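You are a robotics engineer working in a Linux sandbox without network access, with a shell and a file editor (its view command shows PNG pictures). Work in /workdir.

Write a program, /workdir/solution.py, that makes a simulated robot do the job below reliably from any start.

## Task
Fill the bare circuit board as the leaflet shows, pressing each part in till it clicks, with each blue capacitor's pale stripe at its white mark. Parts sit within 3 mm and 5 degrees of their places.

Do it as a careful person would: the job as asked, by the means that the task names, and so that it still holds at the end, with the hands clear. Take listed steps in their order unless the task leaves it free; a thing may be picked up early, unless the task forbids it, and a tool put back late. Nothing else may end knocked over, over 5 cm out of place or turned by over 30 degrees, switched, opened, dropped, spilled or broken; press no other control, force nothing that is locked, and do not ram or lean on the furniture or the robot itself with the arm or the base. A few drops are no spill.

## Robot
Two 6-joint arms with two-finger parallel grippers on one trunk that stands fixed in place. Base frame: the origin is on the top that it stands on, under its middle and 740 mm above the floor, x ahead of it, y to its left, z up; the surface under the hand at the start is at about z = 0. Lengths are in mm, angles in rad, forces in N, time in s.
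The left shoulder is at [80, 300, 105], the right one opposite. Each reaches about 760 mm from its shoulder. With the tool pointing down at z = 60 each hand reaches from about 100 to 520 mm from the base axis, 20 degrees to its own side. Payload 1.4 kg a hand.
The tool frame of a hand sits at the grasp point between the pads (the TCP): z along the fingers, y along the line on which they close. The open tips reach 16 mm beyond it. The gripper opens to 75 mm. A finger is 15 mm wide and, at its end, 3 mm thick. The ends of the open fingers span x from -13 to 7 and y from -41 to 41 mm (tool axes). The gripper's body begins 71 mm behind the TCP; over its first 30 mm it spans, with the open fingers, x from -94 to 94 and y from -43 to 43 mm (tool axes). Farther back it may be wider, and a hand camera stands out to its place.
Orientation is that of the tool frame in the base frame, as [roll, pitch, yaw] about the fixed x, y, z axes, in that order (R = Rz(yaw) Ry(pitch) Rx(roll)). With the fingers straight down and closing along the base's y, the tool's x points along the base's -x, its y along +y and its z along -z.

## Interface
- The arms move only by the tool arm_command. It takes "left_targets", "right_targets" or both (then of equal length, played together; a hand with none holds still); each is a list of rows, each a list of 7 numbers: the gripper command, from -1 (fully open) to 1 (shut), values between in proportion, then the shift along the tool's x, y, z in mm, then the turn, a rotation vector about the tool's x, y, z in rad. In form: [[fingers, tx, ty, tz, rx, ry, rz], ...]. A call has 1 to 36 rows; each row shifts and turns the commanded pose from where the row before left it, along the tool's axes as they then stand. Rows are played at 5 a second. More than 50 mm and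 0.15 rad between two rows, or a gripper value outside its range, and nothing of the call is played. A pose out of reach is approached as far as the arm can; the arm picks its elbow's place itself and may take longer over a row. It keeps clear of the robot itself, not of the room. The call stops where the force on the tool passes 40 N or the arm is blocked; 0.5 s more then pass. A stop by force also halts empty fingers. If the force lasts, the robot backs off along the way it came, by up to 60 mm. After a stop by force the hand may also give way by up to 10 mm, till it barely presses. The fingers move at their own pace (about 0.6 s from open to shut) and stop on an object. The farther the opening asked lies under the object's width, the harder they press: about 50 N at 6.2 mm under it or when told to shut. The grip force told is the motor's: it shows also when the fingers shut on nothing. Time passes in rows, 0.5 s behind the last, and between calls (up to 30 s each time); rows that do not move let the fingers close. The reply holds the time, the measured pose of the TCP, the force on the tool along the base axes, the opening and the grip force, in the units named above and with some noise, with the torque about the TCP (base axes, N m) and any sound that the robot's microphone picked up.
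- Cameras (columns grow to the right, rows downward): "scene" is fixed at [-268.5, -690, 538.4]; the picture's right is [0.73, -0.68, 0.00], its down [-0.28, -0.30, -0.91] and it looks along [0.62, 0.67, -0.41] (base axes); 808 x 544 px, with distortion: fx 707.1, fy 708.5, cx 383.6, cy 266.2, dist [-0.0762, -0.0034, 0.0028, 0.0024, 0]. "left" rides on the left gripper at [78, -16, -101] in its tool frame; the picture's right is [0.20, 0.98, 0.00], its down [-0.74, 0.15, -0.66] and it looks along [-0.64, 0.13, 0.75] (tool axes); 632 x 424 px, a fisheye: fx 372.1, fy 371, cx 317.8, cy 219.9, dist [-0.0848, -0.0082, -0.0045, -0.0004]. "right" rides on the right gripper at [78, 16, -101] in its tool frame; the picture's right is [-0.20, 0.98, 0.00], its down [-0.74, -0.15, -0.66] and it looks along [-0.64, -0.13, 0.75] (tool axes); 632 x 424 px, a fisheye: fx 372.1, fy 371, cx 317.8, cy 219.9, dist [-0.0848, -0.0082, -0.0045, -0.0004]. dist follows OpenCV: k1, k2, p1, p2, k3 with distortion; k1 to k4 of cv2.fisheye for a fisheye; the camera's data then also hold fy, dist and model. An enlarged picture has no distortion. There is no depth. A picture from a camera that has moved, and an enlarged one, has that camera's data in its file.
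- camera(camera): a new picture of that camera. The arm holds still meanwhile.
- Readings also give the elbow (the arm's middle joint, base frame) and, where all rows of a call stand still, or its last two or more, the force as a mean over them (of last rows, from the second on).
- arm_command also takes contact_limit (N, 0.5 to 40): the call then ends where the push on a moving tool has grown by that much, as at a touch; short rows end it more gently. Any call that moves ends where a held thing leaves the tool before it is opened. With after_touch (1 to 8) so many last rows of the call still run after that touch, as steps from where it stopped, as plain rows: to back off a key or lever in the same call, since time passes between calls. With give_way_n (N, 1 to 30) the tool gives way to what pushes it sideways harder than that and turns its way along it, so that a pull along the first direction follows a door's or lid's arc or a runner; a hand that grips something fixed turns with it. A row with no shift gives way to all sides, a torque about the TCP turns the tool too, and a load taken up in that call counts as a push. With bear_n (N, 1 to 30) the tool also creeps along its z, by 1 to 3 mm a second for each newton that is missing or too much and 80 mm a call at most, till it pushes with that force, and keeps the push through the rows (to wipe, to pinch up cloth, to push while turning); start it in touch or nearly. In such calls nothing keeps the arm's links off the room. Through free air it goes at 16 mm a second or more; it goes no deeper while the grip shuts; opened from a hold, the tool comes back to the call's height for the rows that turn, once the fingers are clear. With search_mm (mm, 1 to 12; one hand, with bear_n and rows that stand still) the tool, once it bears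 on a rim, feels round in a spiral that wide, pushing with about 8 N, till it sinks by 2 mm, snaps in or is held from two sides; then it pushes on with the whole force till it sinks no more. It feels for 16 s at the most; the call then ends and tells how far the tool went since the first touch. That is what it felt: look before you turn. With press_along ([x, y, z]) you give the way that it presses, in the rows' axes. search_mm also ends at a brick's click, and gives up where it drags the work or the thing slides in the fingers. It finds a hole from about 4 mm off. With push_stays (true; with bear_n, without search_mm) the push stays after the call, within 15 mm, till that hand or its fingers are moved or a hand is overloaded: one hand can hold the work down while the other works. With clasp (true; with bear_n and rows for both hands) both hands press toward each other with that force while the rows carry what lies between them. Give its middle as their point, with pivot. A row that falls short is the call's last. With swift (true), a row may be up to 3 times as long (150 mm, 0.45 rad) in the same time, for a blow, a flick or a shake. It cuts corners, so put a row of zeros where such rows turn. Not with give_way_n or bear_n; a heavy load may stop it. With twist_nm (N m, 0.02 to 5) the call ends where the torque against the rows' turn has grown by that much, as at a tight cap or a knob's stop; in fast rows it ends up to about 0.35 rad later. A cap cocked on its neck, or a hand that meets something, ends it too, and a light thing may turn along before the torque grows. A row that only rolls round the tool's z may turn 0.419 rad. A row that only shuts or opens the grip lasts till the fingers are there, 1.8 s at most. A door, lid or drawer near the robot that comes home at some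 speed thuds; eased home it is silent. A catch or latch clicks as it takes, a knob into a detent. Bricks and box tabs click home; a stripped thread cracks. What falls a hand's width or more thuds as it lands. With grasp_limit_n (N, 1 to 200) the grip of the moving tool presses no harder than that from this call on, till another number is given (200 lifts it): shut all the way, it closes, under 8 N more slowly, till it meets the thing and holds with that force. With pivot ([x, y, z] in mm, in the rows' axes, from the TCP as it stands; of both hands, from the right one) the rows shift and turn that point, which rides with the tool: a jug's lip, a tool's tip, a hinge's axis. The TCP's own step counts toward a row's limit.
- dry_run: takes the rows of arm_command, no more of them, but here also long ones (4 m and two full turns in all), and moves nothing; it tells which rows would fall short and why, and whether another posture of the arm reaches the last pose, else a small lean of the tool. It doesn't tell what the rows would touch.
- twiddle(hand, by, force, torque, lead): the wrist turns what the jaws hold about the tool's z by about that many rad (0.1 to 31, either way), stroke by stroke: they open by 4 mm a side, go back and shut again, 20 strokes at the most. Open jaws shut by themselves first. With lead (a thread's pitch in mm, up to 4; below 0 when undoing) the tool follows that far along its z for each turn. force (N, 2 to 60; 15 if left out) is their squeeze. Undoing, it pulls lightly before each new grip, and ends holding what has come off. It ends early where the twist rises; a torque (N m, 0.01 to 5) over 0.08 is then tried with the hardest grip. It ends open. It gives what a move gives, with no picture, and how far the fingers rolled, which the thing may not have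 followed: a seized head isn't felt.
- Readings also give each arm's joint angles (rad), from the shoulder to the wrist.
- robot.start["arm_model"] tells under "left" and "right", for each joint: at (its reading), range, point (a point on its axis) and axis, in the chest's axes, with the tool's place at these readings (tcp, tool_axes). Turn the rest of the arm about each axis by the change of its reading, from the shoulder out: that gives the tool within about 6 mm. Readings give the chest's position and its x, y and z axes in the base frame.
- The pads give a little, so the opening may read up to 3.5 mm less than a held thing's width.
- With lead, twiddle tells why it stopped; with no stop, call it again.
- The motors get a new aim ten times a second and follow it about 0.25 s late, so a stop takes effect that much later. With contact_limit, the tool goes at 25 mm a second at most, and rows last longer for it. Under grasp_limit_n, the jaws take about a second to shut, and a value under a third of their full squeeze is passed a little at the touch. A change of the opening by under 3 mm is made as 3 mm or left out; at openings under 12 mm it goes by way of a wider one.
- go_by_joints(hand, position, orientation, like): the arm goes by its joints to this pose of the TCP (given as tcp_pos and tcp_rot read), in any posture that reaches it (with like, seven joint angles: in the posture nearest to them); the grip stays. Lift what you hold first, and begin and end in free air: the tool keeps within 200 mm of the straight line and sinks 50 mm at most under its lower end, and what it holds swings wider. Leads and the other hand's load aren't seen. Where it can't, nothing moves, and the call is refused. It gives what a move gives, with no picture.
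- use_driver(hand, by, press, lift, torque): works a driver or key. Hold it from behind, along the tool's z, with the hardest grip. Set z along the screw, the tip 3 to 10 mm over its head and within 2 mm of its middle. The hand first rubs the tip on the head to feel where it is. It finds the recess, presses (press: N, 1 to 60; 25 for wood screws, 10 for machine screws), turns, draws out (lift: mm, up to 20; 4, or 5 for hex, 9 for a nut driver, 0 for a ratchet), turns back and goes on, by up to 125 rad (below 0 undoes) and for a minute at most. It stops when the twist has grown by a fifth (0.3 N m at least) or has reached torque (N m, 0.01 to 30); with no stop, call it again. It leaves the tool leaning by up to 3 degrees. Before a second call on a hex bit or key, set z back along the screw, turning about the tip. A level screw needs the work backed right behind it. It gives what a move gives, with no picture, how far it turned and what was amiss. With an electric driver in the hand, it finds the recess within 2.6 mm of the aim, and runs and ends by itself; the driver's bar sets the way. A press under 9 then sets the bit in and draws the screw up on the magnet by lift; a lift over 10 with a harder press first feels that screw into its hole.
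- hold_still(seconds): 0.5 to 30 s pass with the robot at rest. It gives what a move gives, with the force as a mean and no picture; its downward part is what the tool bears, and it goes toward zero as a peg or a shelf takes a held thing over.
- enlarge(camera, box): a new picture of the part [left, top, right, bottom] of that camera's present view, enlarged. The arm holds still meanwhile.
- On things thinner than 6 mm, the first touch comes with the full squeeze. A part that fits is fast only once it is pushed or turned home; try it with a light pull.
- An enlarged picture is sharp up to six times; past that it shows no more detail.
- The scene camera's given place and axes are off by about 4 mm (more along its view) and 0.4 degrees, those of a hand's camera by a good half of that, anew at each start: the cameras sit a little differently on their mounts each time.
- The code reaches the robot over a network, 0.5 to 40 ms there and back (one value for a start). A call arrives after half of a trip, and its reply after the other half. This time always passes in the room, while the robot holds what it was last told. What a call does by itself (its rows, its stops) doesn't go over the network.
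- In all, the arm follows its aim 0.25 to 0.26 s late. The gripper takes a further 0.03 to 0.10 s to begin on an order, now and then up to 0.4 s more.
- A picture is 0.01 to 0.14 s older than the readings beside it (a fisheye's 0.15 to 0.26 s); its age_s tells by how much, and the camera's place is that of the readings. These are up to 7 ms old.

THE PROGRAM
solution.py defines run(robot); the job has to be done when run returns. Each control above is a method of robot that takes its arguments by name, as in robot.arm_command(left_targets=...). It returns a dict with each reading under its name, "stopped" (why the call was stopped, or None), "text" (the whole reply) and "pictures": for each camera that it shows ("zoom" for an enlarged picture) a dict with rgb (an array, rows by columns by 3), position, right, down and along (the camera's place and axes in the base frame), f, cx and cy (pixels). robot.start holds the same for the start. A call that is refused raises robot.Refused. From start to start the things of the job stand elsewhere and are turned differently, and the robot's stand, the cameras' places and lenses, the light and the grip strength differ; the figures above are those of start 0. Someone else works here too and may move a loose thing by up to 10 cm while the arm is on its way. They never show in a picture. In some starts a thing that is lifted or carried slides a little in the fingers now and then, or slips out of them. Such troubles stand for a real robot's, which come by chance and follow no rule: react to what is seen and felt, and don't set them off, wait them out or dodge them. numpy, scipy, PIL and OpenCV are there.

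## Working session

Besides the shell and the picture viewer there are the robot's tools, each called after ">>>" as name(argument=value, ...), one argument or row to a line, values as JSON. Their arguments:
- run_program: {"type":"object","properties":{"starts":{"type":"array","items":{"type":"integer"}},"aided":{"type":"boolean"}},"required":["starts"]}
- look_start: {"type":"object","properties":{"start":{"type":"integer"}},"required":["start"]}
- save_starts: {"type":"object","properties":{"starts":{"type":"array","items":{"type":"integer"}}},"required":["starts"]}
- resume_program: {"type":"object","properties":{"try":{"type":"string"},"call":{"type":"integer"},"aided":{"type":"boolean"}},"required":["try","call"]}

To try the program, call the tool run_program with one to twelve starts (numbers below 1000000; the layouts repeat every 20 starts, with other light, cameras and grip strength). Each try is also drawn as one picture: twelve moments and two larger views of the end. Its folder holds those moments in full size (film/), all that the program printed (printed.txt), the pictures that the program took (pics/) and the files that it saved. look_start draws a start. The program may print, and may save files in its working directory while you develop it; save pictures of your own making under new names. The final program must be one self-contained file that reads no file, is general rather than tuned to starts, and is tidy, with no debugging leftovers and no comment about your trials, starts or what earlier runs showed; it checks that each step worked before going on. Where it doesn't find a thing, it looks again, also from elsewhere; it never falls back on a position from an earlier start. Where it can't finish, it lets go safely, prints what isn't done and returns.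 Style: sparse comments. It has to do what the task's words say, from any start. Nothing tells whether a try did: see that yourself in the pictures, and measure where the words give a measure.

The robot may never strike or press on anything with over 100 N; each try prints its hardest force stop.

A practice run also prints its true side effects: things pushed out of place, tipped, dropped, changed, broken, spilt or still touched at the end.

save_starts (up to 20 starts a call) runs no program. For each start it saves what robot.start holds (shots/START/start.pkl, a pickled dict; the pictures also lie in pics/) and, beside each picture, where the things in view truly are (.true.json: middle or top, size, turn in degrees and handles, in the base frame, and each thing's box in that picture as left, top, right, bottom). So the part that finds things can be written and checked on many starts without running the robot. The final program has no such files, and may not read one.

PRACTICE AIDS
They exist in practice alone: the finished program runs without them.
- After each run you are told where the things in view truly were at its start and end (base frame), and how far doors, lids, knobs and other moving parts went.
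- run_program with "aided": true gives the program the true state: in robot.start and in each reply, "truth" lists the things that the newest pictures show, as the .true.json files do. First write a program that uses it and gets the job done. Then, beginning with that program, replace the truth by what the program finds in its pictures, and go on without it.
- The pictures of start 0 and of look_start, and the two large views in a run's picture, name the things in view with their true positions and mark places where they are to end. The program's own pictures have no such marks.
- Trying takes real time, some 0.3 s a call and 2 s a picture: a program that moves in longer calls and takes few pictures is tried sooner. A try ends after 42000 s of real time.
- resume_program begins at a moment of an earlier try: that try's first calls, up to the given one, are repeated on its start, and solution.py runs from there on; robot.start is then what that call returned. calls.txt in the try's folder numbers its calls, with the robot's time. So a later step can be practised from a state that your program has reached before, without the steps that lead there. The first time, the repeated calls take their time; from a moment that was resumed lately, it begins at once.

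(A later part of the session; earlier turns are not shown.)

```bash
cd /workdir && cat src/i_hands.py
```

```text
# ---------------------------------------------------------------- handling a part

DETOUR = 2 * (STICTION + BACKLASH) + .005
PECK_DEPTH = 5.
BEARING = 3.
PRESSES = (6, 11, 16, 21, 26, 30, 34)
FLEX = np.array([0, .8, .8, 5.5, 6, 0]) * 1e-6 * STIFFNESS


def sureness(T, lengths, angle):
    """Information on a pose, from its spreads along the axes of T."""
    out = np.eye(6) / angle ** 2
    out[:3, :3] = T[:3, :3] / np.square(lengths) @ T[:3, :3].T
    return out


def feet(kind):
    """The points of a part that have to find their places on the board."""
    return np.array([(0, y, 5.) for y in (-15, 15)]) if kind is FUSE else np.c_[kind.pins, np.full(len(kind.pins), -PIN)]


class Misfit:
    """How far a part's feet are above and beside their places, for the nearest pose that fills the same place as the goal."""

    def __init__(self, kind, T, goal):
        if kind is FUSE:
            roll = (inv(goal) @ T)[:3, :3]
            goal = goal @ about(kind.middle, [0, 0, 0, 0, np.arctan2(roll[X, Z] - roll[Z, X], roll[X, X] + roll[Z, Z]), 0])
        offsets = apply(T, feet(kind)) - apply(goal, feet(kind))
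        self.goal, self.angle = goal, angle_between(T, goal)
        self.height, self.aside = offsets[:, Z].mean(), norm(offsets[:, :2]).max()
        depth = PIN + 1.2 * (kind is FUSE) - offsets[:, Z].max()
        self.in_line = self.angle < .07 and self.aside < .8 and depth > -2.4
        self.entered = depth > .15 and self.aside < 1 + 1.5 * (depth > 1 + (kind is FUSE)) + (depth > 2.5 and kind is not FUSE)
        self.near = self.angle < .07 and self.aside < 2.8
        self.at_rim = kind is not FUSE and ((norm(offsets[:, :2]) < 3) & (offsets[:, Z] < PIN + 1)).any()


class Hands(Planner):
    def zoom(self, arm, part, T, margin=12.):
        return arm.look(apply(T, part.kind.middle), part.kind.body.radius + margin)

    def track(self, part, T, views, spread, held=False):
        """The part's fit in these views, from where it should be; None if it isn't there."""
        kind, scene = part.kind, self.things(part)
        clues = [Clues(view, scene, apply(T, kind.middle)) for view in views]
        fit = follow_up(kind, T, clues, scene, spread)
        return fit if fit.edges > .3 and (held or fit.edges > .4 and fit.quality > .5) else None

    def way_out(self, arm, T, length=STAND_OFF):
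        """Joint positions along the roomiest of some straight ways from a tool pose into free air."""
        scene = self.obstacles(arm)
        paths = [arm.away(T, length * unit(up * UP - (1 - up) * T[:3, Z])) for up in (1, .5, 0)]
        paths = [np.array(path) for path in paths if len(path) > 1]
        return max(paths, key=lambda path: (arm.gap(path[1:], scene, 5) + 3).sum(), default=np.zeros((0, 6)))

    def withdraw(self, arm):
        path = self.way_out(arm, arm.tool)
        if len(path):
            arm.follow(path[1:])

    @contextlib.contextmanager
    def going_for(self, arm, tool):
        """After a setback on the way to a tool pose, later plans shun it."""
        try:
            yield
        except Setback:
            self.mishaps.append((arm, tool))
            raise

    def come_down(self, arm, T):
        with self.going_for(arm, T):
            path = self.way_out(arm, T)
            if not len(path):
                raise Setback(f'the {arm.name} arm has no way down')
            arm.travel(path[-1], self.obstacles(arm))
            arm.follow(path[-2::-1])

    def let_go(self, arm, wider=5.):
        arm.load = None
        arm.set_opening(max(arm.width + 1 + wider, 12))

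    def forget(self, part, near):
        self.loose = [other for other in self.loose if other is not part]
        self.last_seen = near * (1, 1, 0)

    def spread_fingers(self, part, grip):
        """The opening, and the shift along it, that leave each finger the most room between the part and other things."""
        gaps, tool, best = np.arange(.5, 6.1, .5), part.T @ grip.G, []
        for side in (1, -1):
            points = apply(tool, (FINGER_POINTS + np.multiply.outer(grip.width / 2 + gaps, [[0, 1, 0]])) * (1, side, 1))
            room = clearance(self.things(part), points + 2 * UP, 0, 2.5)
            best.append(gaps[np.argmax(np.minimum(gaps, room) + .05 * gaps)])
        return min(grip.width + sum(best), OPEN), (best[0] - best[1]) / 2

    def close_on(self, arm, part, T, grip, aside=0.):
        """From the stand-off, bring the open fingers round the part at pose T and shut them."""
        goal = T @ grip.G @ shift(y=aside)
        clear = min(TIP + 3 - apply(inv(grip.G), part.kind.bulk.corners)[:, Z].min(), STAND_OFF)
        for back in (clear, 0):
            arm.glide(goal @ shift(z=-back))
            miss = arm.settle(goal @ shift(z=-back), 10 * UP)
        if miss < 2.5:
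            arm.set_opening(0)
        if miss >= 2.5 or abs(arm.width + 1 - grip.width) > 2.5:
            arm.set_opening(max(arm.width + 4, grip.width + 6))
            arm.glide(goal @ shift(z=-STAND_OFF))
            raise Setback(f'the {arm.name} hand did not get hold of the {part.kind.name}')

    def note_grip(self, arm, part, T):
        part.grip = inv(arm.tool) @ T
        part.hold.G = inv(part.grip)[None]

    def take_on(self, arm, part, grip):
        self.loose = [other for other in self.loose if other is not part]
        arm.load, arm.other.load, part.hold = part, None, grip[None]
        part.hold.cost = np.zeros(1)
        self.note_grip(arm, part, arm.tool @ inv(grip.G))

    def check_grip(self, arm):
        """See how the part sits in the fingers."""
        part = arm.load
        view = self.zoom(arm, part, arm.tool @ part.grip)
        T = arm.tool @ part.grip
        fit = self.track(part, T, [view], sureness(arm.tool, (1.2, .6, 1.2), .05), True)
        if fit:
            self.note_grip(arm, part, fit.each[0])
        return fit

    def confirm(self, arm, part):
        """The lying part's pose as the hand over it sees it. One that is hard to see from there is believed once it was found twice more."""
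        kind = part.kind
        fit = self.track(part, part.T, [self.zoom(arm, part, part.T)], sureness(np.eye(4), (2.5, 2.5, 1), .06))
        if fit and same_pose(kind, fit.each[0], part.T, 9, .2 if fit.edges > .5 else .08):
            return fit.each[0]
        if sum(other.kind is kind and same_pose(kind, other.T, part.T, 2, .1) for other in self.unseen) > 1:
            return part.T
        self.unseen.append(part)
        raise Setback(f'the {kind.name} is not where it was')

    def pick(self, arm, part, grip):
        self.park(arm.other)
        arm.opening, aside = self.spread_fingers(part, grip)
        with self.going_for(arm, part.T @ grip.G):
            arm.travel(arm.joints_for(part.T @ grip.G @ shift(y=aside, z=-STAND_OFF)), self.obstacles(arm))
            try:
                self.close_on(arm, part, self.confirm(arm, part), grip, aside)
            except Setback:
                self.forget(part, part.middle)
                raise
        self.take_on(arm, part, grip)
        self.withdraw(arm)
        self.check_grip(arm)

    def hand_over(self, part, leg):
        giver, taker, grip = leg.giver, leg.taker, leg.second
        self.park(taker)
        giver.travel(giver.joints_for(leg.meeting @ inv(part.grip)), self.obstacles(giver))
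        taker.opening = min(grip.width + 8, OPEN)
        taker.travel(taker.joints_for(giver.tool @ part.grip @ grip.G @ shift(z=-STAND_OFF)), self.obstacles(taker))
        before = part.grip
        views = [self.zoom(arm, part, giver.tool @ part.grip, 16) for arm in (taker, giver)]
        views[0].sureness = np.linalg.inv(np.linalg.inv(views[0].sureness) + np.diag(np.repeat([1.5, .008], 3) ** 2))
        fit = self.track(part, giver.tool @ part.grip, views, sureness(giver.tool, (1.2, .6, 1.2), .05), True)
        if not fit:
            raise Setback(f'the {part.kind.name} was not seen in the {giver.name} hand')
        self.note_grip(giver, part, fit.each[1])
        rooms = [hands_apart(giver, Grips(inv(held)[None], part.hold.width, *[None] * 3), taker, grip[None], 8)[0, 0]
                 for held in (before, part.grip)]
        if not same_pose(part.kind, before, part.grip, 6, .25) or rooms[1] < min(rooms[0] - .7, 1):
            raise Setback(f'the {part.kind.name} has shifted in the fingers')
        self.close_on(taker, part, fit.each[0], grip)
        self.let_go(giver, 8)
        self.take_on(taker, part, grip)
        giver.glide(giver.tool @ shift(z=-STAND_OFF - 6))
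        self.check_grip(taker)
        self.park(giver)

    def put_down(self, arm, part, goal):
        self.park(arm.other)
        T = goal @ inv(part.grip)
        self.come_down(arm, shift(z=5) @ T)
        arm.settle(shift(z=5) @ T, within=1.5)
        arm.glide(shift(z=-1.5) @ T)
        part.T = arm.tool @ part.grip
        part.T[Z, 3] = goal[Z, 3]
        self.loose.append(part)
        self.let_go(arm, 8)
        self.withdraw(arm)
        fit = self.track(part, part.T, [self.zoom(arm, part, part.T)], sureness(np.eye(4), (2.5, 2.5, .5), .08))
        if not fit or unlikely(part.kind, fit.T, self.things(part)) > 1:
            self.forget(part, part.middle)
        else:
            part.T = resting(part.kind, fit.T, self.things(part))

    def fix_of(self, arm):
        """The motion that takes the arm's camera from where it is reckoned to be to where its picture shows it."""
        return self.sight(arm, unsure=True).T @ inv(arm.tool @ arm.lens())

    def watch(self, arm, part, goal, fixes):
        """Bring the other arm's camera to where it sees the part over its place, from across the holder's view."""
        kind, watcher = part.kind, arm.other
        centre = apply(goal, kind.middle / 2) + 6 * UP
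        down, near = arm.joints_for(shift(z=[0, 1]) @ goal @ inv(part.grip))
        up = down + (PIN + 15) * (near - down)
        pressed = np.array([up, down, down + PRESSES[2] * pressing(down, apply(part.grip, feet(kind).mean(0)))])
        qs, cameras = watcher.outlooks(centre, (170, 350), (14, 55), 24000)
        eyes, own = cameras[:, :3, 3], unit((arm.tool @ arm.lens())[:3, 3] - centre)
        rays = unit(eyes - centre)
        cost = 2 * (rays @ own) ** 2 + (1 + (kind is CHOKE)) * (unit(rays[:, :2]) @ unit(own[:2])) ** 2 + norm(eyes - centre) / 400
        order = np.argsort(cost)[:4000]
        order = order[watcher.berth(qs[order], pressed) >= 18]
        order = order[watcher.gap(qs[order], self.obstacles(watcher) + arm.bodies(up)[-3:], 18) >= 18][:900]
        order = order[watcher.body_gap(qs[order], [body for q in pressed for body in arm.bodies(q)]) > 10]
        order = [i for i in order[::len(order) // 250 + 1] if arm.body_gap(pressed, watcher.bodies(qs[i])).min() > 10]
        scene = self.things() + arm.bodies()
        telling = kind.points[(kind.points[:, Z] < 4) | (kind is not CHOKE)]
        telling = apply(shift(z=PIN) @ goal, np.concatenate([telling[::len(telling) // 25], *[feet(kind)] * 3]))
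        around = circle(kind.size[:2].max() / 2 + 8, BOARD_TOP + 1, *goal[:2, 3], 16)
        order.sort(key=lambda i: cost[i] - 3 * in_sight(scene, eyes[i], telling).mean() - in_sight(scene, eyes[i], around).mean())
        with contextlib.suppress(Setback):
            if self.visit(watcher, qs[order], 18) is not None:
                fixes[watcher] = self.fix_of(watcher)

    def dismiss(self, watcher, fixes):
        fixes.pop(watcher, None)
        with contextlib.suppress(Setback):
            self.park(watcher)

    def gauge(self, arm, part, goal, fixes):
        """The held part's fit over the board; fixes keeps what each camera's pose had to be corrected by."""
        views = []
        for each, fix in fixes.items():
            view = each.look(apply(inv(fix) @ goal, part.kind.middle / 2) + 5 * UP, part.kind.body.radius + 26)
            told, view.T = view.T, fix @ view.T
            if not self.anchor(view, False, LANDMARKS[:1], .47):
                view.sureness = view.sureness / 9
            fixes[each] = view.T @ inv(told)
            views.append(view)
        return self.track(part, fixes[arm] @ arm.tool @ part.grip, views, sureness(arm.tool, (1.2, .8, 1.2), .05), True)

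    def peck(self, arm, aim, height):
        """Rise, and come down on the aim with every joint turning the same way each time."""
        lift = arm.joints_for(shift(z=1) @ arm.tool_at(aim)) - aim
        sides = np.where(np.abs(lift) > 3e-4, np.sign(lift), (1, -1, -1, 1, 1, 1))
        top = aim + sides * np.maximum(DETOUR - 9 * np.abs(lift), 0)
        top = top + lift * (18 - arm.tool_at(top)[Z, 3] + arm.tool_at(aim)[Z, 3])
        rise = [arm.q + mm * lift for mm in (0, 4, 9, 13)] if height < PIN + 3 else []
        arm.play(rise + [top, top] + [aim + mm * lift for mm in (18, 17, 14, 11, 9, 7.2, 5.4, 4, 2.7, 1.6, .7, 0, 0)])

    def press(self, arm, part, miss, fixes, clicks):
        """Push straight down, harder and harder, till the part clicks; tells whether its pins were in their holes."""
        tool, base, trim, entered = arm.tool, arm.q, np.zeros(6), miss.entered
        foot = apply(part.grip, feet(part.kind).mean(0))
        push = pressing(base, foot)
        with contextlib.suppress(Setback):
            for force in PRESSES:
                if force == PRESSES[2]:
                    self.dismiss(arm.other, fixes)
                aim = base + force * push + trim
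                arm.play([*np.linspace(arm.aim, aim, 6)[1:], aim])
                if arm.clicks > clicks:
                    break
                flex = force * push * FLEX
                bent = arm.tool_at(arm.q - flex)
                if force == PRESSES[1] and not entered:
                    fit = self.gauge(arm, part, miss.goal, {**fixes, arm: fixes[arm] @ bent @ inv(arm.tool)})
                    entered = fit and Misfit(part.kind, fit.T, miss.goal).entered
                    if not entered:
                        break
                sunk = np.clip(apply(tool, foot) - apply(bent, foot), 0, 7)[Z]
                base = arm.joints_for(shift(z=-sunk) @ tool) + flex
                trim[3:] += .7 * (base - arm.q)[3:]
        arm.play([*np.linspace(arm.aim, arm.q + 2 * push, 8)[1:], arm.q])
        return entered

    def slide(self, arm, part, T, miss, hardest):
        """Draw the pins over the board towards their holes, harder and harder, till they sink in or have passed them."""
        foot, start = apply(part.grip, feet(part.kind).mean(0)), arm.tool
        target = miss.goal @ inv(T) @ start
        begin, end = apply(start, foot), apply(target, foot) + PIN * UP
        way, pull = unit((end - begin) * (1, 1, 0)), np.zeros(3)
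        base = arm.joints_for(pose(position=begin - apply(target, foot)) @ target)
        for _ in np.arange(0, hardest, .4):
            push = pressing(base, foot, pull - BEARING * UP)
            arm.play([base + push] * 2)
            # The pads and the joints' play give, so the readings run ahead of the pins.
            left = end - apply(arm.tool_at(arm.q - push * FLEX), foot) + .6 * pull
            if left[Z] > 1 or left @ way < -.8:
                break
            pull += .4 * unit(left * (1, 1, 0) + 1.5 * way)
        arm.play([arm.q + BEARING * pressing(base, foot)] * 2)

    def comes_free(self, arm, part, miss, fixes):
        """Raise the pins just off the board. If they stick at their holes the board comes along, and they go back down."""
        tool, down, foot = arm.tool, arm.q, apply(part.grip, feet(part.kind).mean(0))
        for rise in (1.6, 2.6):
            arm.settle(shift(z=rise) @ tool, foot, .5)
            fit = self.gauge(arm, part, miss.goal, fixes)
            if fit and Misfit(part.kind, fit.T, miss.goal).height > max(miss.height + .8, PIN + .5):
                return True
        arm.play([down + BEARING * pressing(down, foot)] * 4)
        return False

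    def drive_home(self, arm, part, goal, fixes):
        """Set the part down lightly, see by how much it misses, and try again till it can be pressed in."""
        kind, clicks, pecks, forced, slides, fit = part.kind, arm.clicks, 0, 0, 0, None
        aim = arm.joints_for(inv(fixes[arm]) @ shift(z=PIN + 1) @ goal @ inv(part.grip))
        self.peck(arm, aim, PIN + 9)
        landed = arm.q
        while True:
            fit = self.gauge(arm, part, goal, fixes) or forced and fit
            if not fit:
                self.watch(arm, part, goal, fixes)
                fit = self.gauge(arm, part, goal, fixes)
            if not fit:
                raise Setback(f'the {kind.name} was not seen over its place')
            self.note_grip(arm, part, inv(fixes[arm]) @ fit.each[0])
            miss, tool = Misfit(kind, fit.T, goal), arm.tool
            goal = miss.goal
            if miss.entered and forced:
                if forced > 2 and miss.height < .5 or forced > 5:
                    return fit.T, miss.height < .5
                # A part that is held askew jams; let go for a moment, it settles into its holes.
                arm.set_opening(max(arm.width + 6, 12))
                arm.set_opening(0)
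            scatter = .06 * max(pecks - 4, 0)
            if miss.entered or miss.in_line and not forced or arm.clicks > clicks:
                entered = self.press(arm, part, miss, fixes, clicks)
                if arm.clicks > clicks:
                    return goal, True
                if entered:
                    forced += 1
                    self.watch(arm, part, goal, fixes)
                    continue
                scatter = .5
            if miss.at_rim and slides < 7 and (slides % 3 < 2 and miss.near or not self.comes_free(arm, part, miss, fixes)):
                self.slide(arm, part, fit.T, miss, 3 + .6 * slides)
                slides += 1
                continue
            if pecks == 12:
                self.mishaps.append((arm, arm.tool))
                raise Setback(f'the {kind.name} did not go into its place')
            if miss.angle > .4 or not len(self.holds(arm, part, goal, part.hold, True, 2)):
                raise Setback(f'the {kind.name} has shifted in the fingers')
            motion = shift(*RANDOM.normal(0, scatter, 2), miss.height) @ goal @ inv(fit.T)
            aim = aim + (arm.joints_for(motion @ tool) - landed) * (1 if pecks < 2 else .75)
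            above = Misfit(kind, arm.tool_at(aim) @ inv(tool) @ fit.T, goal).height
            aim = arm.joints_for(shift(z=(PIN - PECK_DEPTH if miss.aside < 6 else PIN + 1) - above) @ arm.tool_at(aim))
            self.peck(arm, aim, miss.height)
            landed, pecks, forced, slides = arm.q, pecks + 1, 0, 0

    def insert(self, arm, part, leg):
        self.park(arm.other)
        self.come_down(arm, shift(z=PIN + 10) @ leg.goal @ inv(part.grip))
        fixes = {arm: self.fix_of(arm)}
        self.watch(arm, part, leg.goal, fixes)
        part.T, part.fast = self.drive_home(arm, part, leg.goal, fixes)
        part.place = leg.place
        self.seated.append(part)
        self.let_go(arm)
        self.dismiss(arm.other, fixes)
        self.withdraw(arm)
```

```bash
cd /workdir && cat src/j_job.py; cat dev/run.py
```

```text
# ---------------------------------------------------------------- the job

EASES = (0, .7, 1.4)


class Job(Hands):
    def __init__(self, robot):
        super().__init__(robot)
        self.last_seen, self.in_the_way = None, None

    def begin(self):
        for arm in self.arms:
            if not arm.parked and not arm.sightings:
                arm.follow([arm.q - (0, .15, .05, 0, 0, 0)])
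            arm.opening = 0
        for arm in self.arms:
            self.park(arm)
        self.survey()

    def open_places(self):
        return [place for place in LEAFLET if not any(part.place is place for part in self.seated)]

    @property
    def held(self):
        return [arm.load for arm in self.arms if arm.load]

    def look_round(self, centre, radius):
        area, views = SEARCH_AREA[self.within_reach(SEARCH_AREA) & (norm(SEARCH_AREA - centre) < radius)], []
        for arm in sorted(self.arms, key=lambda arm: arm.parked):
            mine = area[(area[:, Y] * arm.side > -30) | (radius < 150)]
            if len(mine) and (not views or radius >= 150):
                self.park(arm.other)
                arm.opening = 0
                views += self.scan(arm, mine)
        if views:
            self.search(views, area)

    def find_again(self):
        """Look for a part that has moved or fallen, in wider and wider circles."""
        near, self.last_seen, count = self.last_seen, None, len(self.loose)
        for radius in (45, 130, 260):
            if len(self.loose) == count and self.missing():
                self.look_round(near, radius)

    def find(self, kind):
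        """Look all over for a part; one that was taken for a like one is looked at anew."""
        alike = {other for _, kinds, _ in SIGNS if kind in kinds for other in kinds}
        for doubted in ((), alike):
            self.loose = [part for part in self.loose if part.kind not in doubted]
            self.look_round(np.zeros(3), np.inf)
            if any(part.kind is kind for part in self.loose):
                return
        raise Setback(f'no {kind.name} was found')

    def set_aside(self, part):
        """The next move that takes a part to a free spot."""
        for steady, ease in itertools.product((True, False), EASES):
            starts = self.starts(part, ease)
            leg = (self.leg(part, starts, self.rests(part, 60, steady), lambda arm: [], False, ease) if steady or self.held else
                   cheapest(Leg(grips.cost[0], arm, grips[0], None) for arm, grips in starts.items()))
            if leg:
                break
        else:
            self.in_the_way = None
            if not self.held:
                self.forget(part, part.middle)
            raise Setback(f'there is no way to set the {part.kind.name} aside')
        if self.held:
            self.in_the_way = None
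            self.put_down(leg.giver, part, leg.goal)
        else:
            self.pick(leg.giver, part, leg.first)

    def neighbour(self, parts):
        """A loose part that may be keeping the hands off these."""
        gaps = {other: min(clearance([(other.kind.bulk, other.T)], apply(part.T, part.kind.points), 0, 50) for part in parts)
                for other in self.loose if other not in parts}
        return min((other for other, gap in gaps.items() if gap < 45), key=gaps.get, default=None)

    def step(self, places):
        """Do the next move towards filling one of these places, which are all for one kind of part."""
        kind = places[0][0]
        if self.last_seen is not None and not self.held:
            return self.find_again()
        strays = [part for part in self.held + self.loose if part is self.in_the_way or part.kind is not kind
                  and (part in self.held or (np.abs(part.middle[:2]) < (70, 100)).all())]
        if strays and (not self.held or strays[0] in self.held):
            return self.set_aside(strays[0])
        parts = self.held or [part for part in self.loose if part.kind is kind]
        if not parts:
            return self.find(kind)
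        for ease in EASES[len(self.held):]:
            leg, part = self.plan(parts, places, ease)
            if leg:
                break
        else:
            self.in_the_way = not self.held and self.neighbour(parts) or parts[0]
            raise Setback(f'there is no way to handle the {kind.name}')
        if not self.held:
            self.pick(leg.giver, part, leg.first)
        elif leg.taker:
            self.hand_over(part, leg)
        elif leg.place:
            self.insert(leg.giver, part, leg)
        else:
            self.put_down(leg.giver, part, leg.goal)

    def recover(self):
        """Find out what each hand still holds, and bring the hands into free air."""
        for arm in sorted(self.arms, key=lambda arm: arm.load is not None):
            with contextlib.suppress(Setback):
                arm.set_opening(arm.opening)
                if arm.load and arm.width < arm.load.hold.width[0] - 6:
                    self.forget(arm.load, arm.tool[:3, 3])
                    arm.load = None
                if not arm.load and arm.width > arm.opening + 2:
                    self.let_go(arm, 8)
                for _ in range(2):
                    if arm.gap(arm.q[None], self.obstacles(arm))[0] < 10:
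                        self.withdraw(arm)
                if arm.load:
                    self.check_grip(arm)

    def attempt(self, action, *arguments):
        try:
            action(*arguments)
            return True
        except (Setback, ValueError, self.robot.Refused) as trouble:
            print(trouble)
            with contextlib.suppress(ValueError, self.robot.Refused):
                self.recover()
            return False

    def fill(self, kind):
        """Fill the open places of one kind, as long as that gets anywhere."""
        setbacks = steps = 0
        while setbacks < 15 and steps < 60 and (places := [place for place in self.open_places() if place[0] is kind]):
            done, steps = len(self.seated), steps + 1
            if not self.attempt(self.step, places):
                setbacks += 1
                if self.held and setbacks % 3 == 0:
                    self.in_the_way = self.held[0]
            if len(self.seated) > done:
                setbacks = steps = 0

    def work(self):
        if self.surveyed or any(self.attempt(self.begin) for _ in range(3)):
            for kind in KINDS * 2:
                self.fill(kind)

    def lay_down(self, arm):
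        """Lower what the hand holds onto whatever is under it."""
        path = np.array([arm.q, *arm.away(arm.tool, -400 * UP)])
        room = arm.gap(path, self.obstacles(arm), 5)
        arm.follow(path[:1 + np.argmax(np.r_[room[1:], 0] < 1)])
        self.let_go(arm, 8)
        self.withdraw(arm)

    def finish(self):
        for _ in range(3):
            if self.held:
                self.attempt(self.set_aside, self.held[0])
        for arm in self.arms:
            if arm.load:
                self.attempt(self.lay_down, arm)
        for arm in self.arms * 2:
            self.attempt(self.park, arm)
        for kind, x, y in self.open_places() + [part.place for part in self.seated if not part.fast]:
            print(f'Not done: the {kind.name} at ({x}, {y}) mm from the middle of the board.')


def run(robot):
    cv2.setNumThreads(1)
    job = Job(robot)
    job.work()
    job.finish()

import sys,pickle,time,io,os,traceback,re
SEEN=set(); MOVES=[]; TRUTH=[]
LOG=[]; CALLS=[0]; T00=[0]
def pack(v): return dict(new=1,jpg=cv2.imencode('.png',v.rgb)[1],T=v.T,focus=v.focus,middle=v.middle,bend=v.bend,sureness=v.sureness,name=v.name,gain=v.gain,riding=[T for b,T in v.riding],standing=[T for b,T in v.standing])
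def shared():
    S={'ROOM':ROOM,'RAILS':RAILS}
    for k in KINDS: S['k'+k.name]=k
    for i,p in enumerate(LEAFLET): S[f'p{i}']=p
    return S
def dump_job(job):
    S={id(v):k for k,v in shared().items()}; S[id(job.robot)]='robot'
    class P(pickle.Pickler):
        def persistent_id(s,o): return S.get(id(o)) or (('cls',o.__name__) if isinstance(o,type) and globals().get(o.__name__) is o and o.__name__!='Rotation' else None)
    f=io.BytesIO(); P(f).dump(job); return f.getvalue()
def load_job(data,robot):
    S=dict(shared(),robot=robot)
    class U(pickle.Unpickler):
        def persistent_load(s,k): return globals()[k[1]] if isinstance(k,tuple) else S[k]
    job=U(io.BytesIO(data)).load(); job.__dict__.setdefault('mishaps',[]); job.__dict__.setdefault('unseen',[])
    for a in job.arms:
        if len(a.errors)==24 and a.sightings:
            class V: pass
            S=a.sightings; a.errors=0*ERROR_SPREAD; a.base=shift(-380)@a.foot
            for n in (2,4,8,len(S),len(S)):
                a.sightings=S[:n-1]; v=V(); v.q,v.T,W=S[n-1]; a.learn(v,W@np.linalg.inv(np.eye(6)-UNMODELLED@W))
    return job
class Counted:
    def __init__(s,r): s.r=r; s.start=r.start; s.Refused=r.Refused; s.t=0
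    def __getattr__(s,n):
        def f(**k):
            CALLS[0]+=1; o=getattr(s.r,n)(**k); s.t=o.get('time_s',s.t); TRUTH[:]=o.get('truth') or TRUTH
            if n=='arm_command':
                h='left' if 'left_targets' in k else 'right'
                odd=[l for l in o['text'].split('\n') if not l.startswith(('time_s','left_','right_','chest'))and l.strip()]
                odd=[l for l in odd if re.sub(r'[-\d.]+','',l) not in SEEN or 'heard' in l or 'short' in l]; SEEN.update(re.sub(r'[-\d.]+','',l) for l in odd)
                if odd or o['stopped']: say('   !',h,o['stopped'],odd)
            return o
        return f
def truth_of(T,kind):
    b=[t for t in TRUTH if t['name']=='bare board']; c=[t for t in TRUTH if kind.name.split()[-1] in t['name'] and 'centre' in t]
    if not b or not c: return ''
    B=np.array(b[0]['centre'])*(1,1,0); t=min(c,key=lambda t:norm(np.array(t['centre'])-B-T[:3,3]))
    return 'T(%.1f %.1f %.1f) tilt %s'%(*(np.array(t['centre'])-B),t.get('tilt'))
def say(*a): OUT.write(' '.join(str(x) for x in (CALLS[0],)+a)+'\n'); OUT.flush()
def wrap(cls,name,before=None,after=None):
    f=getattr(cls,name)
    def g(self,*a,**k):
        if before: before(self,*a,**k)
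        o=f(self,*a,**k)
        if after: after(o,self,*a,**k)
        return o
    setattr(cls,name,g)
def instrument():
    def tracked(fit,job,part,T,views,spread,held=False):
        LOG.append(dict(tag='track',call=CALLS[0],kind=part.kind.name,T=T,spread=spread,views=[pack(v) for v in views],fit=fit and dict(vars(fit),kind=None),scene=[(p.kind.name,p.T) for p in job.loose+job.seated if p is not part]))
        c=apply(T,part.kind.middle)
        if fit: say('   fit',f'#{len(LOG)-1} e{fit.edges:.2f} c{fit.colour:.2f}',*[twist_at(c,e@inv(T))*np.repeat([1,57.3],3) for e in fit.each])
        else: say('   fit',f'#{len(LOG)-1} NONE')
    wrap(Hands,'track',after=tracked)
    def inspected(o,job,point,kinds,radius,without=None):
        fit,views=o; LOG.append(dict(tag='inspect',call=CALLS[0],point=point,kinds=[k.name for k in kinds],fit=fit and dict(vars(fit),kind=fit.kind.name),views=[pack(v) for v in views],scene=[(p.kind.name,p.T) for p in job.loose+job.seated]))
        say(' inspect',f'#{len(LOG)-1}',point,fit and f'{fit.kind.name} q{fit.quality:.2f} lead{fit.lead:.0f} n{len(views)}')
    wrap(Cell,'inspect',after=inspected)
    def gauged(fit,job,arm,part,goal,fixes):
        if not fit: return
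        m=Misfit(part.kind,fit.T,goal); miss=apply(fit.T,feet(part.kind))-apply(m.goal,feet(part.kind))
        say({'press':'  probe','comes_free':'  lift'}.get(sys._getframe(2).f_code.co_name,'  peck'),' '.join(str(x) for x in miss),log6(fit.T@inv(m.goal))[3:]*57.3,'IN'*int(m.entered),len(fixes),truth_of(fit.T,part.kind))
    wrap(Hands,'gauge',after=gauged)
    def planned(o,job,parts,places,ease=0):
        leg,p=o; say('plan',parts[0].kind.name,ease,leg and f"{leg.giver.name[0]}{leg.taker.name[0] if leg.taker else ''}{'' if leg.place else '>put'} {leg.cost:.1f}",f'{time.process_time()-T00[0]:.0f}s')
    wrap(Planner,'plan',lambda *a,**k:T00.__setitem__(0,time.process_time()),planned)
    for n in('pick','hand_over','put_down','insert','find','find_again','set_aside','recover'): wrap(Job,n,lambda job,*a,n=n:say(' '+n,f't={job.robot.t:.0f}'))
    N=[0]
    def sighted(view,job,arm,point=None,radius=None,unsure=False):
        if unsure:
            LOG.append(dict(tag='sight',call=CALLS[0],views=[pack(view)],fit=None,q=view.q,scene=[(p.kind.name,p.T) for p in job.loose+job.seated]))
            c=view.eye+150*view.T[:3,2]; say('   sight',f'#{len(LOG)-1}',arm.name,twist_at(c,view.T@inv(OLD[0]))*np.repeat([1,57.3],3),twist_at(c,view.T@inv(arm.tool@arm.lens()))[:3])
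    OLD=[0]; wrap(Arm,'look',None,lambda v,*a:OLD.__setitem__(0,v.T)); wrap(Cell,'sight',after=sighted)
    def moved(text,arm,qs,**k):
        MOVES.append((CALLS[0],arm.name,np.array(qs),arm.motors,arm.force,sys._getframe(2).f_code.co_name))
        if MOVES[-1][-1]=='press': say('   press',(arm.q-arm.aim)*1e3,arm.force,(arm.tool@arm.load.grip)[:3,3])
        elif MOVES[-1][-1]=='slide':
            L=sys._getframe(2).f_locals; say('   slide',L['pull'],apply(arm.tool_at(arm.q-L['push']*FLEX),L['foot'])-L['end'],arm.force)
        elif np.abs(arm.q-arm.aim).max()>.035: say('   OFF',arm.name,(arm.q-arm.aim)*1e3)
    wrap(Arm,'play',after=moved)
    wrap(Arm,'settle',lambda arm,T,point=np.zeros(3),*a,**k:N.__setitem__(0,(CALLS[0],norm(apply(arm.tool,point)-apply(T,point)))),lambda o,arm,*a,**k:say('   settle',f'{N[0][1]:.1f}->{o:.1f} in {CALLS[0]-N[0][0]}'))
    wrap(Arm,'set_opening',None,lambda o,arm,w,**k:say('   width',arm.name,f'{w:.1f} {arm.width:.1f}'))
    wrap(Arm,'reset_command',None,lambda o,arm:say('   reset',arm.name,arm.adrift,(arm.q-arm.aim)*1e3))
    wrap(Job,'step',lambda job,places:CK.__setitem__(CALLS[0],dump_job(job)))
    rec=Job.recover
    def recover(job):
        if sys.exc_info()[0] and not issubclass(sys.exc_info()[0],Setback): say('SETBACK',traceback.format_exc())
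        rec(job)
    Job.recover=recover
    NS=[0]
    def told(s,*a):
        say('SETBACK',*a); Exception.__init__(s,*a); NS[0]+=1
        if NS[0]>36: raise KeyboardInterrupt
    Setback.__init__=told
CK={}
import builtins
def print(*a):
    if str(a[0]).startswith('Not done'): say(*a)
def run(robot):
    global OUT
    np.set_printoptions(precision=1,suppress=True,linewidth=200); cv2.setNumThreads(1)
    OUT=open('trace.txt','w'); instrument(); robot=Counted(robot); job=None
    try:
        if RESUME:
            CALLS[0]=RESUME[1]; job=load_job({k:v for f in __import__('glob').glob(f'/workdir/runs/{RESUME[0]}/ck*.pkl') for k,v in pickle.load(open(f,'rb')).items()}[RESUME[1]],robot)
        else:
            job=Job(robot)
        if LIMIT:
            step=Job.step; n0=len(job.seated)
            def limited(self,places):
                if len(self.seated)>=n0+LIMIT: raise KeyboardInterrupt
                step(self,places)
            Job.step=limited
        job.work(); job.finish()
    except KeyboardInterrupt: pass
    except Exception: say(traceback.format_exc()); builtins.print(traceback.format_exc()[-600:])
    finally:
        if job: CK[CALLS[0]]=dump_job(job)
        pickle.dump(MOVES,open('moves.pkl','wb')); K=list(CK.items())
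        for i in range(0,len(K),20): pickle.dump(dict(K[i:i+20]),open(f'ck{i//20:02d}.pkl','wb'))
        for i in range(0,len(LOG),16): pickle.dump(LOG[i:i+16],open(f'log{i//16:02d}.pkl','wb'))
    builtins.print(len(job.seated),'seated',CALLS[0],'calls',round(time.process_time()),'s cpu')
```

```bash
cd /workdir && cat dev/v.py | head -60; python dev/v.py 037_start133 19 26 30 36; cat src/f_grips.py
```

```text
# v.py run idx... : draw logged fits
exec(open('/workdir/dev/lib.py').read())
def unp(p): return unpack(dict(p,rgb=cv2.imdecode(p['jpg'],1)))
def getlog(r): return [e for f in sorted(glob.glob(glob.glob(f'/workdir/runs/{r}*')[0]+'/log*.pkl')) for e in pickle.load(open(f,'rb'))]
def views_of(e):
    V=[unp(p) for p in e['views']]
    for v,p in zip(V,e['views']): v.gain=p['gain']
    return V
def scene_of(e): return FURNITURE+[(BY[k].body,T) for k,T in e['scene']]
if __name__=='__main__':
    L=getlog(sys.argv[1]); ims=[]
    for n in sys.argv[2:]:
        e=L[int(n)]; f=e['fit']
        for k,v in enumerate(views_of(e)):
            sc=scene_of(e); im=draw(v,[(BOARD,np.eye(4)),(PALLET,np.eye(4)),(BLOCKS,np.eye(4))],sc,col=(255,255,0))
            if e['tag']=='track': im=draw(v,[(BY[e['kind']].body,f['each'][k] if f else e['T'])],sc,img=im,col=(255,0,255) if f else (255,0,0))
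            elif f: im=draw(v,[(BY[f['kind']].body,f['each'][k])],sc,img=im)
            ims.append(label(im,f"#{n} {v.name}"))
    sheet(ims,min(len(ims),3 if len(ims)!=4 else 2),size=632 if len(ims)<7 else 480)


# ---------------------------------------------------------------- grips

class Grips:
    """Holds on a part: the tool's pose in its frame, the width, a cost, the offset from the pins' axis, and the way it is turned."""

    def __init__(self, G, width, cost, askew, way):
        self.G, self.width, self.cost, self.askew, self.way = G, width, cost, askew, way

    def __getitem__(self, index):
        return Grips(*(values[index] for values in vars(self).values()))

    def __len__(self):
        return len(self.G)

    def dearer(self, extra):
        grips = Grips(self.G, self.width, self.cost + extra, self.askew, self.way)
        return grips[np.argsort(grips.cost)[:np.isfinite(grips.cost).sum()]]

    def by_way(self, most):
        return [self[self.way == way] for way in list(dict.fromkeys(self.way))[:most]]


def faces(kind):
    """Where the pads can bear: closing axis, its span, the patch along the other axes, its worth, and the fingers' lowest z."""
    half, height = kind.size[:2] / 2, kind.size[Z]
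    return {FUSE: [(X, (-5, 5), (-9, 9), (4, 6), 4, -99)],
            CAPACITOR: [(X, (-16, 16), (-1, 1), (1, 49), 4, -99)],
            RECTIFIER: [(X, (-2.3, 7.5), (-15, 15), (21, 32), 1, 22.5), (X, (-7.2, 7.5), (-15, 15), (0, 21), .5, -99),
                        (Y, (-15, 15), (-2.3, 7.5), (0, 32), 1, -99)],
            CHOKE: [(X, (-6.5, 6.5), (-10, 10), (14, 33), .7, 6), (Y, (-16.5, 16.5), (-5, 5), (17, 21), 3.5, -99)],
            }.get(kind, [(axis, (-half[axis], half[axis]), (-half[1 - axis], half[1 - axis]), (0, height), 1, -99) for axis in (X, Y)])


def end_faces(kind):
    """The same for taking a part by its ends, where its sides can't be got at."""
    return {FUSE: [(Y, (-19, 19), (-2, 2), (3, 7), 2, -99)],
            CHOKE: [(Z, (0, 35.5), (-4, 4), (-3, 3), .6, -99)],
            }.get(kind, [(Z, (-PIN, kind.size[Z]), (x - 1.5, x + 1.5), (y - 1.5, y + 1.5), 3.2, -99)
                         for x, y in kind.pins[:1 if kind is RECTIFIER else 3]])


def grips_on(kind, axis, span, across, up, worth, floor):
    patch = grid([np.mean(span)], *(np.arange(low + .5, high) for low, high in (across, up)))
    patch = patch[:, [(0, 1, 2), (1, 0, 2), (1, 2, 0)][axis]]
    closing = pose(position=patch.mean(0)) @ [turn(Z, np.pi / 2), np.eye(4), turn(X, np.pi / 2)][axis] @ FLIP
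    step = 1.5 if kind.size.max() < 26 else 3.
    offsets = grid(np.arange(-6, 7) * step, [0], np.arange(12.5 + 6 * step, -2, -step / (2 if kind is FUSE else 1)))
    for flip, lean in grid((0, np.pi), np.arange(24) * np.pi / 12):
        base = closing @ turn(Z, flip) @ turn(Y, lean)
        x, _, z = np.moveaxis(apply(inv(base), patch) + offsets[:, None], -1, 0)
        inside = (z < TIP - 1) & (z > -8) & (x < 5.5) & (x > finger_section(z)[0] + 1)
        area, G = inside.sum(1) * worth, base @ pose(position=-offsets)
        keep = (area > 26) & (apply(G, FINGER_POINTS)[..., Z].min(1) > floor)
        centre = inside[keep] @ patch / inside[keep].sum(1)[:, None]
        depth = -apply(inv(G[keep]), kind.bulk.corners)[..., Z].min(1)
        cost = (1.2 * np.log(np.maximum(140 / area[keep], 1)) + (norm(centre - kind.middle) / 22) ** 2
                + np.clip(depth - 8, 0, 30) / 25 + .01 * np.abs(offsets[keep, X]))
        yield G[keep], np.full(keep.sum(), np.ptp(span)), cost, np.abs(centre[:, int(axis == X)])


@functools.cache
def grips_of(kind, endwise=False):
    axis = {FUSE: Y, CAPACITOR: Z}.get(kind)
    spins = [np.eye(4)] if axis is None else about(kind.middle, np.outer(np.arange(12) * np.pi / 12, np.eye(6)[3 + axis]))
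    rows = [(spin @ G, *rest) for face in faces(kind) for G, *rest in grips_on(kind, *face) for spin in spins]
    rows += [row for face in end_faces(kind) * endwise for row in grips_on(kind, *face)]
    return Grips(*(np.concatenate(column) for column in zip(*rows)), np.repeat(np.arange(len(rows)), [len(row[0]) for row in rows]))


def hands_apart(giver, first, taker, second, opening):
    """Room between two hands on one part, while the second comes in open and closes and the first backs off."""
    gaps = []
    for G, width in zip(first.G, first.width):
        hand = giver.hand_bodies(G, width)
        fingers = [apply(second.G @ shift(z=-back), finger_pairs(second.width + wider))
                   for back, wider in ((0, 0), (0, opening), (12, opening))]
        gap = clearance(hand, np.concatenate(fingers, 1), 0, 4)
        gap = np.minimum(gap, clearance(giver.hand_bodies(G @ shift(z=-12), width + 8)[:2], fingers[0], 0, 4))
        gaps.append(np.minimum(gap, clearance(hand, apply(second.G, taker.palm_balls[:, :3]), taker.palm_balls[:, 3] + 6, 4)))
    return np.array(gaps)
```

```bash
cd /workdir && cat src/h_plan.py; grep -n -i "fuse\|clip" src/b_world.py
```

```text
# ---------------------------------------------------------------- planning

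STIFFNESS = np.array([80, 80, 80, 10, 10, 10]) * 1e3
STAND_OFF = 32.
FUSE_AXIS = 42.


def seat(kind, x, y):
    return shift(x, y, FUSE_AXIS - kind.middle[Z] if kind is FUSE else BOARD_TOP)


def pressing(q, point, force=-UP):
    """What to add to the command for a point of the tool to push with this force."""
    return (apply(forward(q[..., None, :] + 1e-5 * np.eye(6)), point) - apply(forward(q), point)[..., None, :]) @ force / 1e-5 / STIFFNESS


class Leg:
    """Taking a part from where it is to a goal, in one hand or by way of both."""

    def __init__(self, cost, giver, first, goal, taker=None, second=None, meeting=None):
        self.cost, self.giver, self.first, self.goal = cost, giver, first, goal
        self.taker, self.second, self.meeting, self.place = taker, second, meeting, None


def cheapest(legs):
    return min(filter(None, legs), key=lambda leg: leg.cost, default=None)


class Planner(Cell):
    def finger_room(self, tools, openings, scene):
        """Room that the fingers have from the ground, and from other things."""
        points = np.concatenate([apply(tools @ shift(z=-back), finger_pairs(openings, count))
                                 for back, count in ((0, None), (12, 30))], 1)
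        return clearance(GROUND, points, 0, 4), clearance(scene[len(GROUND):], points, 0, 4)

    def elbow_room(self, arm, q):
        """Room that the arm has to spare from the trunk and from the other arm at rest."""
        points, radii = arm.hand_balls(30)
        robot = self.fixed(arm) + arm.other.bodies(arm.other.home)[:1]
        return np.minimum(clearance(robot, apply(arm.tool_at(q), points[::-3]), radii[::-3], 25), arm.berth(q, [arm.other.home]))

    def holds(self, arm, part, T, grips, seating=False, ease=0.):
        """Those of the grips that the arm can have on the part at this pose, the best first."""
        tools = T @ grips.G
        lean = np.arccos(np.clip(-tools[:, Z, Z], -1, 1))
        keep = (lean < .56 + .1 * ease) & (grips.askew < 2.2 + 2 * ease) & (np.abs(tools[:, Z, Y]) < .1) if seating else lean < 1.1
        grips, tools, lean = grips[keep], tools[keep], lean[keep]
        q = arm.joints_for(tools)
        off = arm.joints_for(shift(z=16) @ tools if seating else tools @ shift(z=-STAND_OFF))
        spare, stretch = np.minimum(slack(q), slack(off)), np.maximum(STRETCHED + .1 - np.minimum(q, off)[:, 2], 0)
        if seating:
            spare = np.minimum(spare, slack(q + 30 * pressing(q, TIP * UP)) + .03)
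        keep = np.flatnonzero(spare > .06 - .035 * ease)
        keep = keep[np.argsort((grips.cost + lean + stretch)[keep])[:2500 if seating or not ease else None]]
        if not len(keep):
            return grips[keep]
        grips, tools, lean, q, off, spare, stretch = (values[keep] for values in (grips, tools, lean, q, off, spare, stretch))
        scene = self.things(part)
        ground, room = self.finger_room(tools, grips.width + 5 - 2 * ease, scene)
        body = np.minimum(clearance(scene, apply(tools, arm.palm_balls[:, :3]), arm.palm_balls[:, 3], 15),
                          arm.body_gap(q, scene + self.fixed(arm)))
        good = (ground > .9 - ease) & (room > 1 - ease) & (body > 6 - 3 * ease)
        extra = (.5 * np.maximum(3.5 - room, 0) + .3 * np.maximum(2 - ground, 0) + (15 - body) / 15
                 + (lean / (.3 if seating else .8)) ** 2 + 3 * np.maximum(.2 - spare, 0) + 8 * stretch ** 2)
        if good.any():
            apart = np.minimum(self.elbow_room(arm, q[good]), self.elbow_room(arm, off[good]))
            extra[good] += np.where(apart > 14 - 10 * ease, (25 - apart) / 10, np.inf)
        for failed in (tool for who, tool in self.mishaps if who is arm):
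            angle = angle_between(tools, failed)
            extra = extra + (norm(tools[:, :3, 3] - failed[:3, 3]) < 20) * (1.4 * (angle < .2) + .6 * (angle < .8))
        return grips.dearer(np.where(good, extra, np.inf))

    @functools.cache
    def postures(self, arm):
        """Joint positions with the tool in the open space between the arms."""
        places = apply(arm.stand @ inv(arm.foot), RANDOM.uniform((190, -150, 95), (400, 150, 270), (60000, 3)))
        q = arm.joints_for(pose(Rotation.random(len(places), RANDOM).as_matrix(), places))
        q = q[slack(q) > .1][:9000]
        q = q[arm.gap(q, FURNITURE + self.fixed(arm), 20) >= 20]
        return q, arm.tool_at(q)

    def meeting(self, part, giver, first, taker, second):
        """A cost and a pose of the part at which both arms can hold it and come and go."""
        q2, tools = self.postures(taker)
        poses = tools @ inv(second)
        q1 = giver.joints_for(poses @ first)
        keep = slack(q1) > .1
        q1, q2, poses = q1[keep], q2[keep], poses[keep]
        backs = [arm.joints_for(poses @ G @ shift(z=-STAND_OFF - 8)) for arm, G in ((giver, first), (taker, second))]
        spare = np.min([slack(q) for q in (q1, q2, *backs)], 0)
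        cost = 4 * np.maximum(.35 - spare, 0) + poses[:, Z, 3] / 250 + .3 * (np.abs(poses[:, :2, 3]) < (100, 130)).all(1)
        order = [i for i in np.argsort(cost) if spare[i] > .1][:24]
        if not order:
            return None
        scene = self.things(part) + self.fixed(giver)
        room = np.min([arm.gap(q[order], scene, 20, False) for arm, q in zip((giver, taker) * 2, (q1, q2, *backs))], 0)
        for i in np.array(order)[room >= 20][:8]:
            if all(arm.body_gap(q[None], arm.other.bodies(other), 20)[0] >= 20 and arm.berth(q, [other]) > 18
                   for arm, q, other in ((giver, q1[i], q2[i]), (taker, q2[i], q1[i]))):
                return cost[i], poses[i]
        return None

    def handover(self, part, giver, starts, taker, ends, bound, ease):
        """The best leg that passes the part from one arm to the other, if it costs less than the bound."""
        pairs = [(a.cost[0] + b.cost[0] + 1.5 * max(angle, 0), a, b, goal) for a in starts.by_way(30) for goal, grips in ends
                 for b in grips.by_way(14) if (angle := a.G[0, :3, Z] @ b.G[0, :3, Z]) < .55]
        best = None
        for hope, a, b, goal in sorted(pairs, key=lambda pair: pair[0])[:60]:
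            if hope + 1.2 > bound:
                break
            fixed, a, b = hope - a.cost[0] - b.cost[0], a[:: len(a) // 24 + 1], b[:10]
            meeting = self.meeting(part, giver, a.G[len(a) // 2], taker, b.G[0])
            if meeting is None or hope + meeting[0] > bound:
                continue
            room = hands_apart(giver, a, taker, b, 8)
            costs = np.where(room > max(1 - ease, .3), a.cost[:, None] + b.cost + .6 * np.maximum(3.2 - room, 0), np.inf) + fixed + .5
            i, j = np.unravel_index(costs.argmin(), costs.shape)
            meeting = costs[i, j] + meeting[0] < bound and self.meeting(part, giver, a.G[i], taker, b.G[j])
            if meeting:
                bound = costs[i, j] + meeting[0]
                best = Leg(bound, giver, a[i], goal, taker, b[j], meeting[1])
        return best

    def leg(self, part, starts, goals, ends, seating, ease=0., bound=14.):
        """The best leg from the holds at the start (by arm) to any of the goals, whose holds are in ends."""
        legs = []
        for (arm, grips), goal in itertools.product(starts.items(), goals):
            both = self.holds(arm, part, goal, grips, seating, ease)
            if len(both):
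                legs.append(Leg(both.cost[0], arm, both[0], goal))
        for arm, grips in starts.items():
            best = cheapest(legs)
            legs.append(self.handover(part, arm, grips, arm.other, ends(arm.other), best.cost if best else bound, ease))
        return cheapest(legs)

    def rests(self, part, count, steady=True):
        """Some poses of the part on free ground between the arms: steady ones, or as it hangs from a hand that points down."""
        kind, scene = part.kind, self.things(part)
        spots = apply(self.arms[0].stand @ inv(self.arms[0].foot), RANDOM.uniform((190, -200, 0), (380, 200, 0), (600, 3)))
        reach = kind.body.radius + 4
        edge = np.min([spots[:, X] + 190, 300 - np.abs(spots[:, Y])], 0)
        spots[:, Z] = np.where(edge > 0, PALLET_TOP, 0)
        room = np.minimum(clearance(scene[len(GROUND):], spots[:, None] + 6 * UP, reach, 25), 3 * (np.abs(edge) - reach + 4))
        spots = spots[np.argsort(-room + norm(spots[:, :2] - (-100, self.arms[0].stand[Y, 3] - 300)) / 15)[:min(40, (room > 0).sum())]]
        tilt = np.pi / 2 + .125 * (kind is CHOKE)
        lying = ([turn(Y, a) for a in np.arange(24) * np.pi / 12] if kind is FUSE else
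                 [turn(Y, tilt) @ turn(Z, a) for a in np.arange(24) * np.pi / 12] if kind is CAPACITOR else
                 [turn(Y, -tilt)] if kind is RECTIFIER else [turn(Y, tilt), turn(Y, -tilt)] + [np.eye(4)] * (kind is RELAY))
        if not steady:
            lying = [FLIP @ turn(Y, lean) @ pose(part.grip[:3, :3]) for lean in (-.4, -.2, 0, .2, .4)]
        poses = []
        for spot in spots[RANDOM.integers(len(spots), size=count)] if len(spots) else []:
            T = turn(Z, RANDOM.uniform(0, 2 * np.pi)) @ lying[RANDOM.integers(len(lying))] @ pose(position=-kind.middle)
            poses.append(pose(position=spot - apply(T, kind.body.corners)[:, Z].min() * UP) @ T)
        return poses

    def starts(self, part, ease=0.):
        holder = [arm for arm in self.arms if arm.load is part]
        options = ({holder[0]: part.hold} if holder else
                   {arm: self.holds(arm, part, part.T, grips_of(part.kind, ease > 0), False, ease) for arm in self.arms})
        return {arm: grips for arm, grips in options.items() if len(grips)}

    def plan(self, parts, places, ease=0.):
        """The first leg of the best way for one of the parts into one of the places, and that part."""
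        kind = parts[0].kind
        goals = [(seat(*place) @ S, place) for place in places for S in symmetries(kind)]
        poses = [goal for goal, _ in goals]

        @functools.cache
        def ends(arm):
            return [(goal, self.holds(arm, parts[0], goal, grips_of(kind), True, ease)) for goal in poses]

        starts, best, chosen = [self.starts(part, ease) for part in parts], None, None
        for part, holds in zip(parts, starts):
            leg = self.leg(part, holds, poses, ends, True, ease, best.cost if best else 14)
            if leg and leg is cheapest([best, leg]):
                best, chosen = leg, part
        if best:
            best.place = next(place for goal, place in goals if goal is best.goal)
        bound = best.cost - 3 if best else np.inf
        for attempt, (part, holds) in zip(range(24), itertools.cycle([pair for pair in zip(parts, starts) if pair[1]])):
            if bound < 5 + .25 * attempt:
                break
            rests = self.rests(part, 40 if attempt % 3 < 2 else 1)
            first = self.leg(part, holds, rests, lambda arm: [(T, self.holds(arm, part, T, grips_of(kind))) for T in rests if len(rests) < 2], False, ease)
            if first:
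                onward = {arm: self.holds(arm, part, first.goal, grips_of(kind)) for arm in self.arms}
                second = self.leg(part, onward, poses, ends, True, 0, min(bound - first.cost / 3, 14))
                if second and first.cost / 3 + second.cost < bound:
                    best, chosen, bound = first, part, first.cost / 3 + second.cost
        return best, chosen
60:FUSE = Kind('fuse', (10.3, 38, 10),
80:LEAFLET = [(FUSE, -46, -12), (RED, -46, -84), (WHITE, -46, 78), (FILM, -4, 22), (FILM, -4, -18), (RELAY, -4, 68),
115:CLIPS = Body([box((-52.5, -39.5), (y - 4.5, y + 4.5), (BOARD_TOP, 45), 'brass', 0) for y in (-27.5, 3.5)])
121:FURNITURE = [(body, np.eye(4)) for body in (PALLET, MAT, BOARD, FIXTURE, CLIPS, BLOCKS, TENT)]
164:                     np.arcsin(np.clip(-M[..., 1, 2], -1, 1)), np.arctan2(M[..., 1, 0], M[..., 1, 1])], -1)
```

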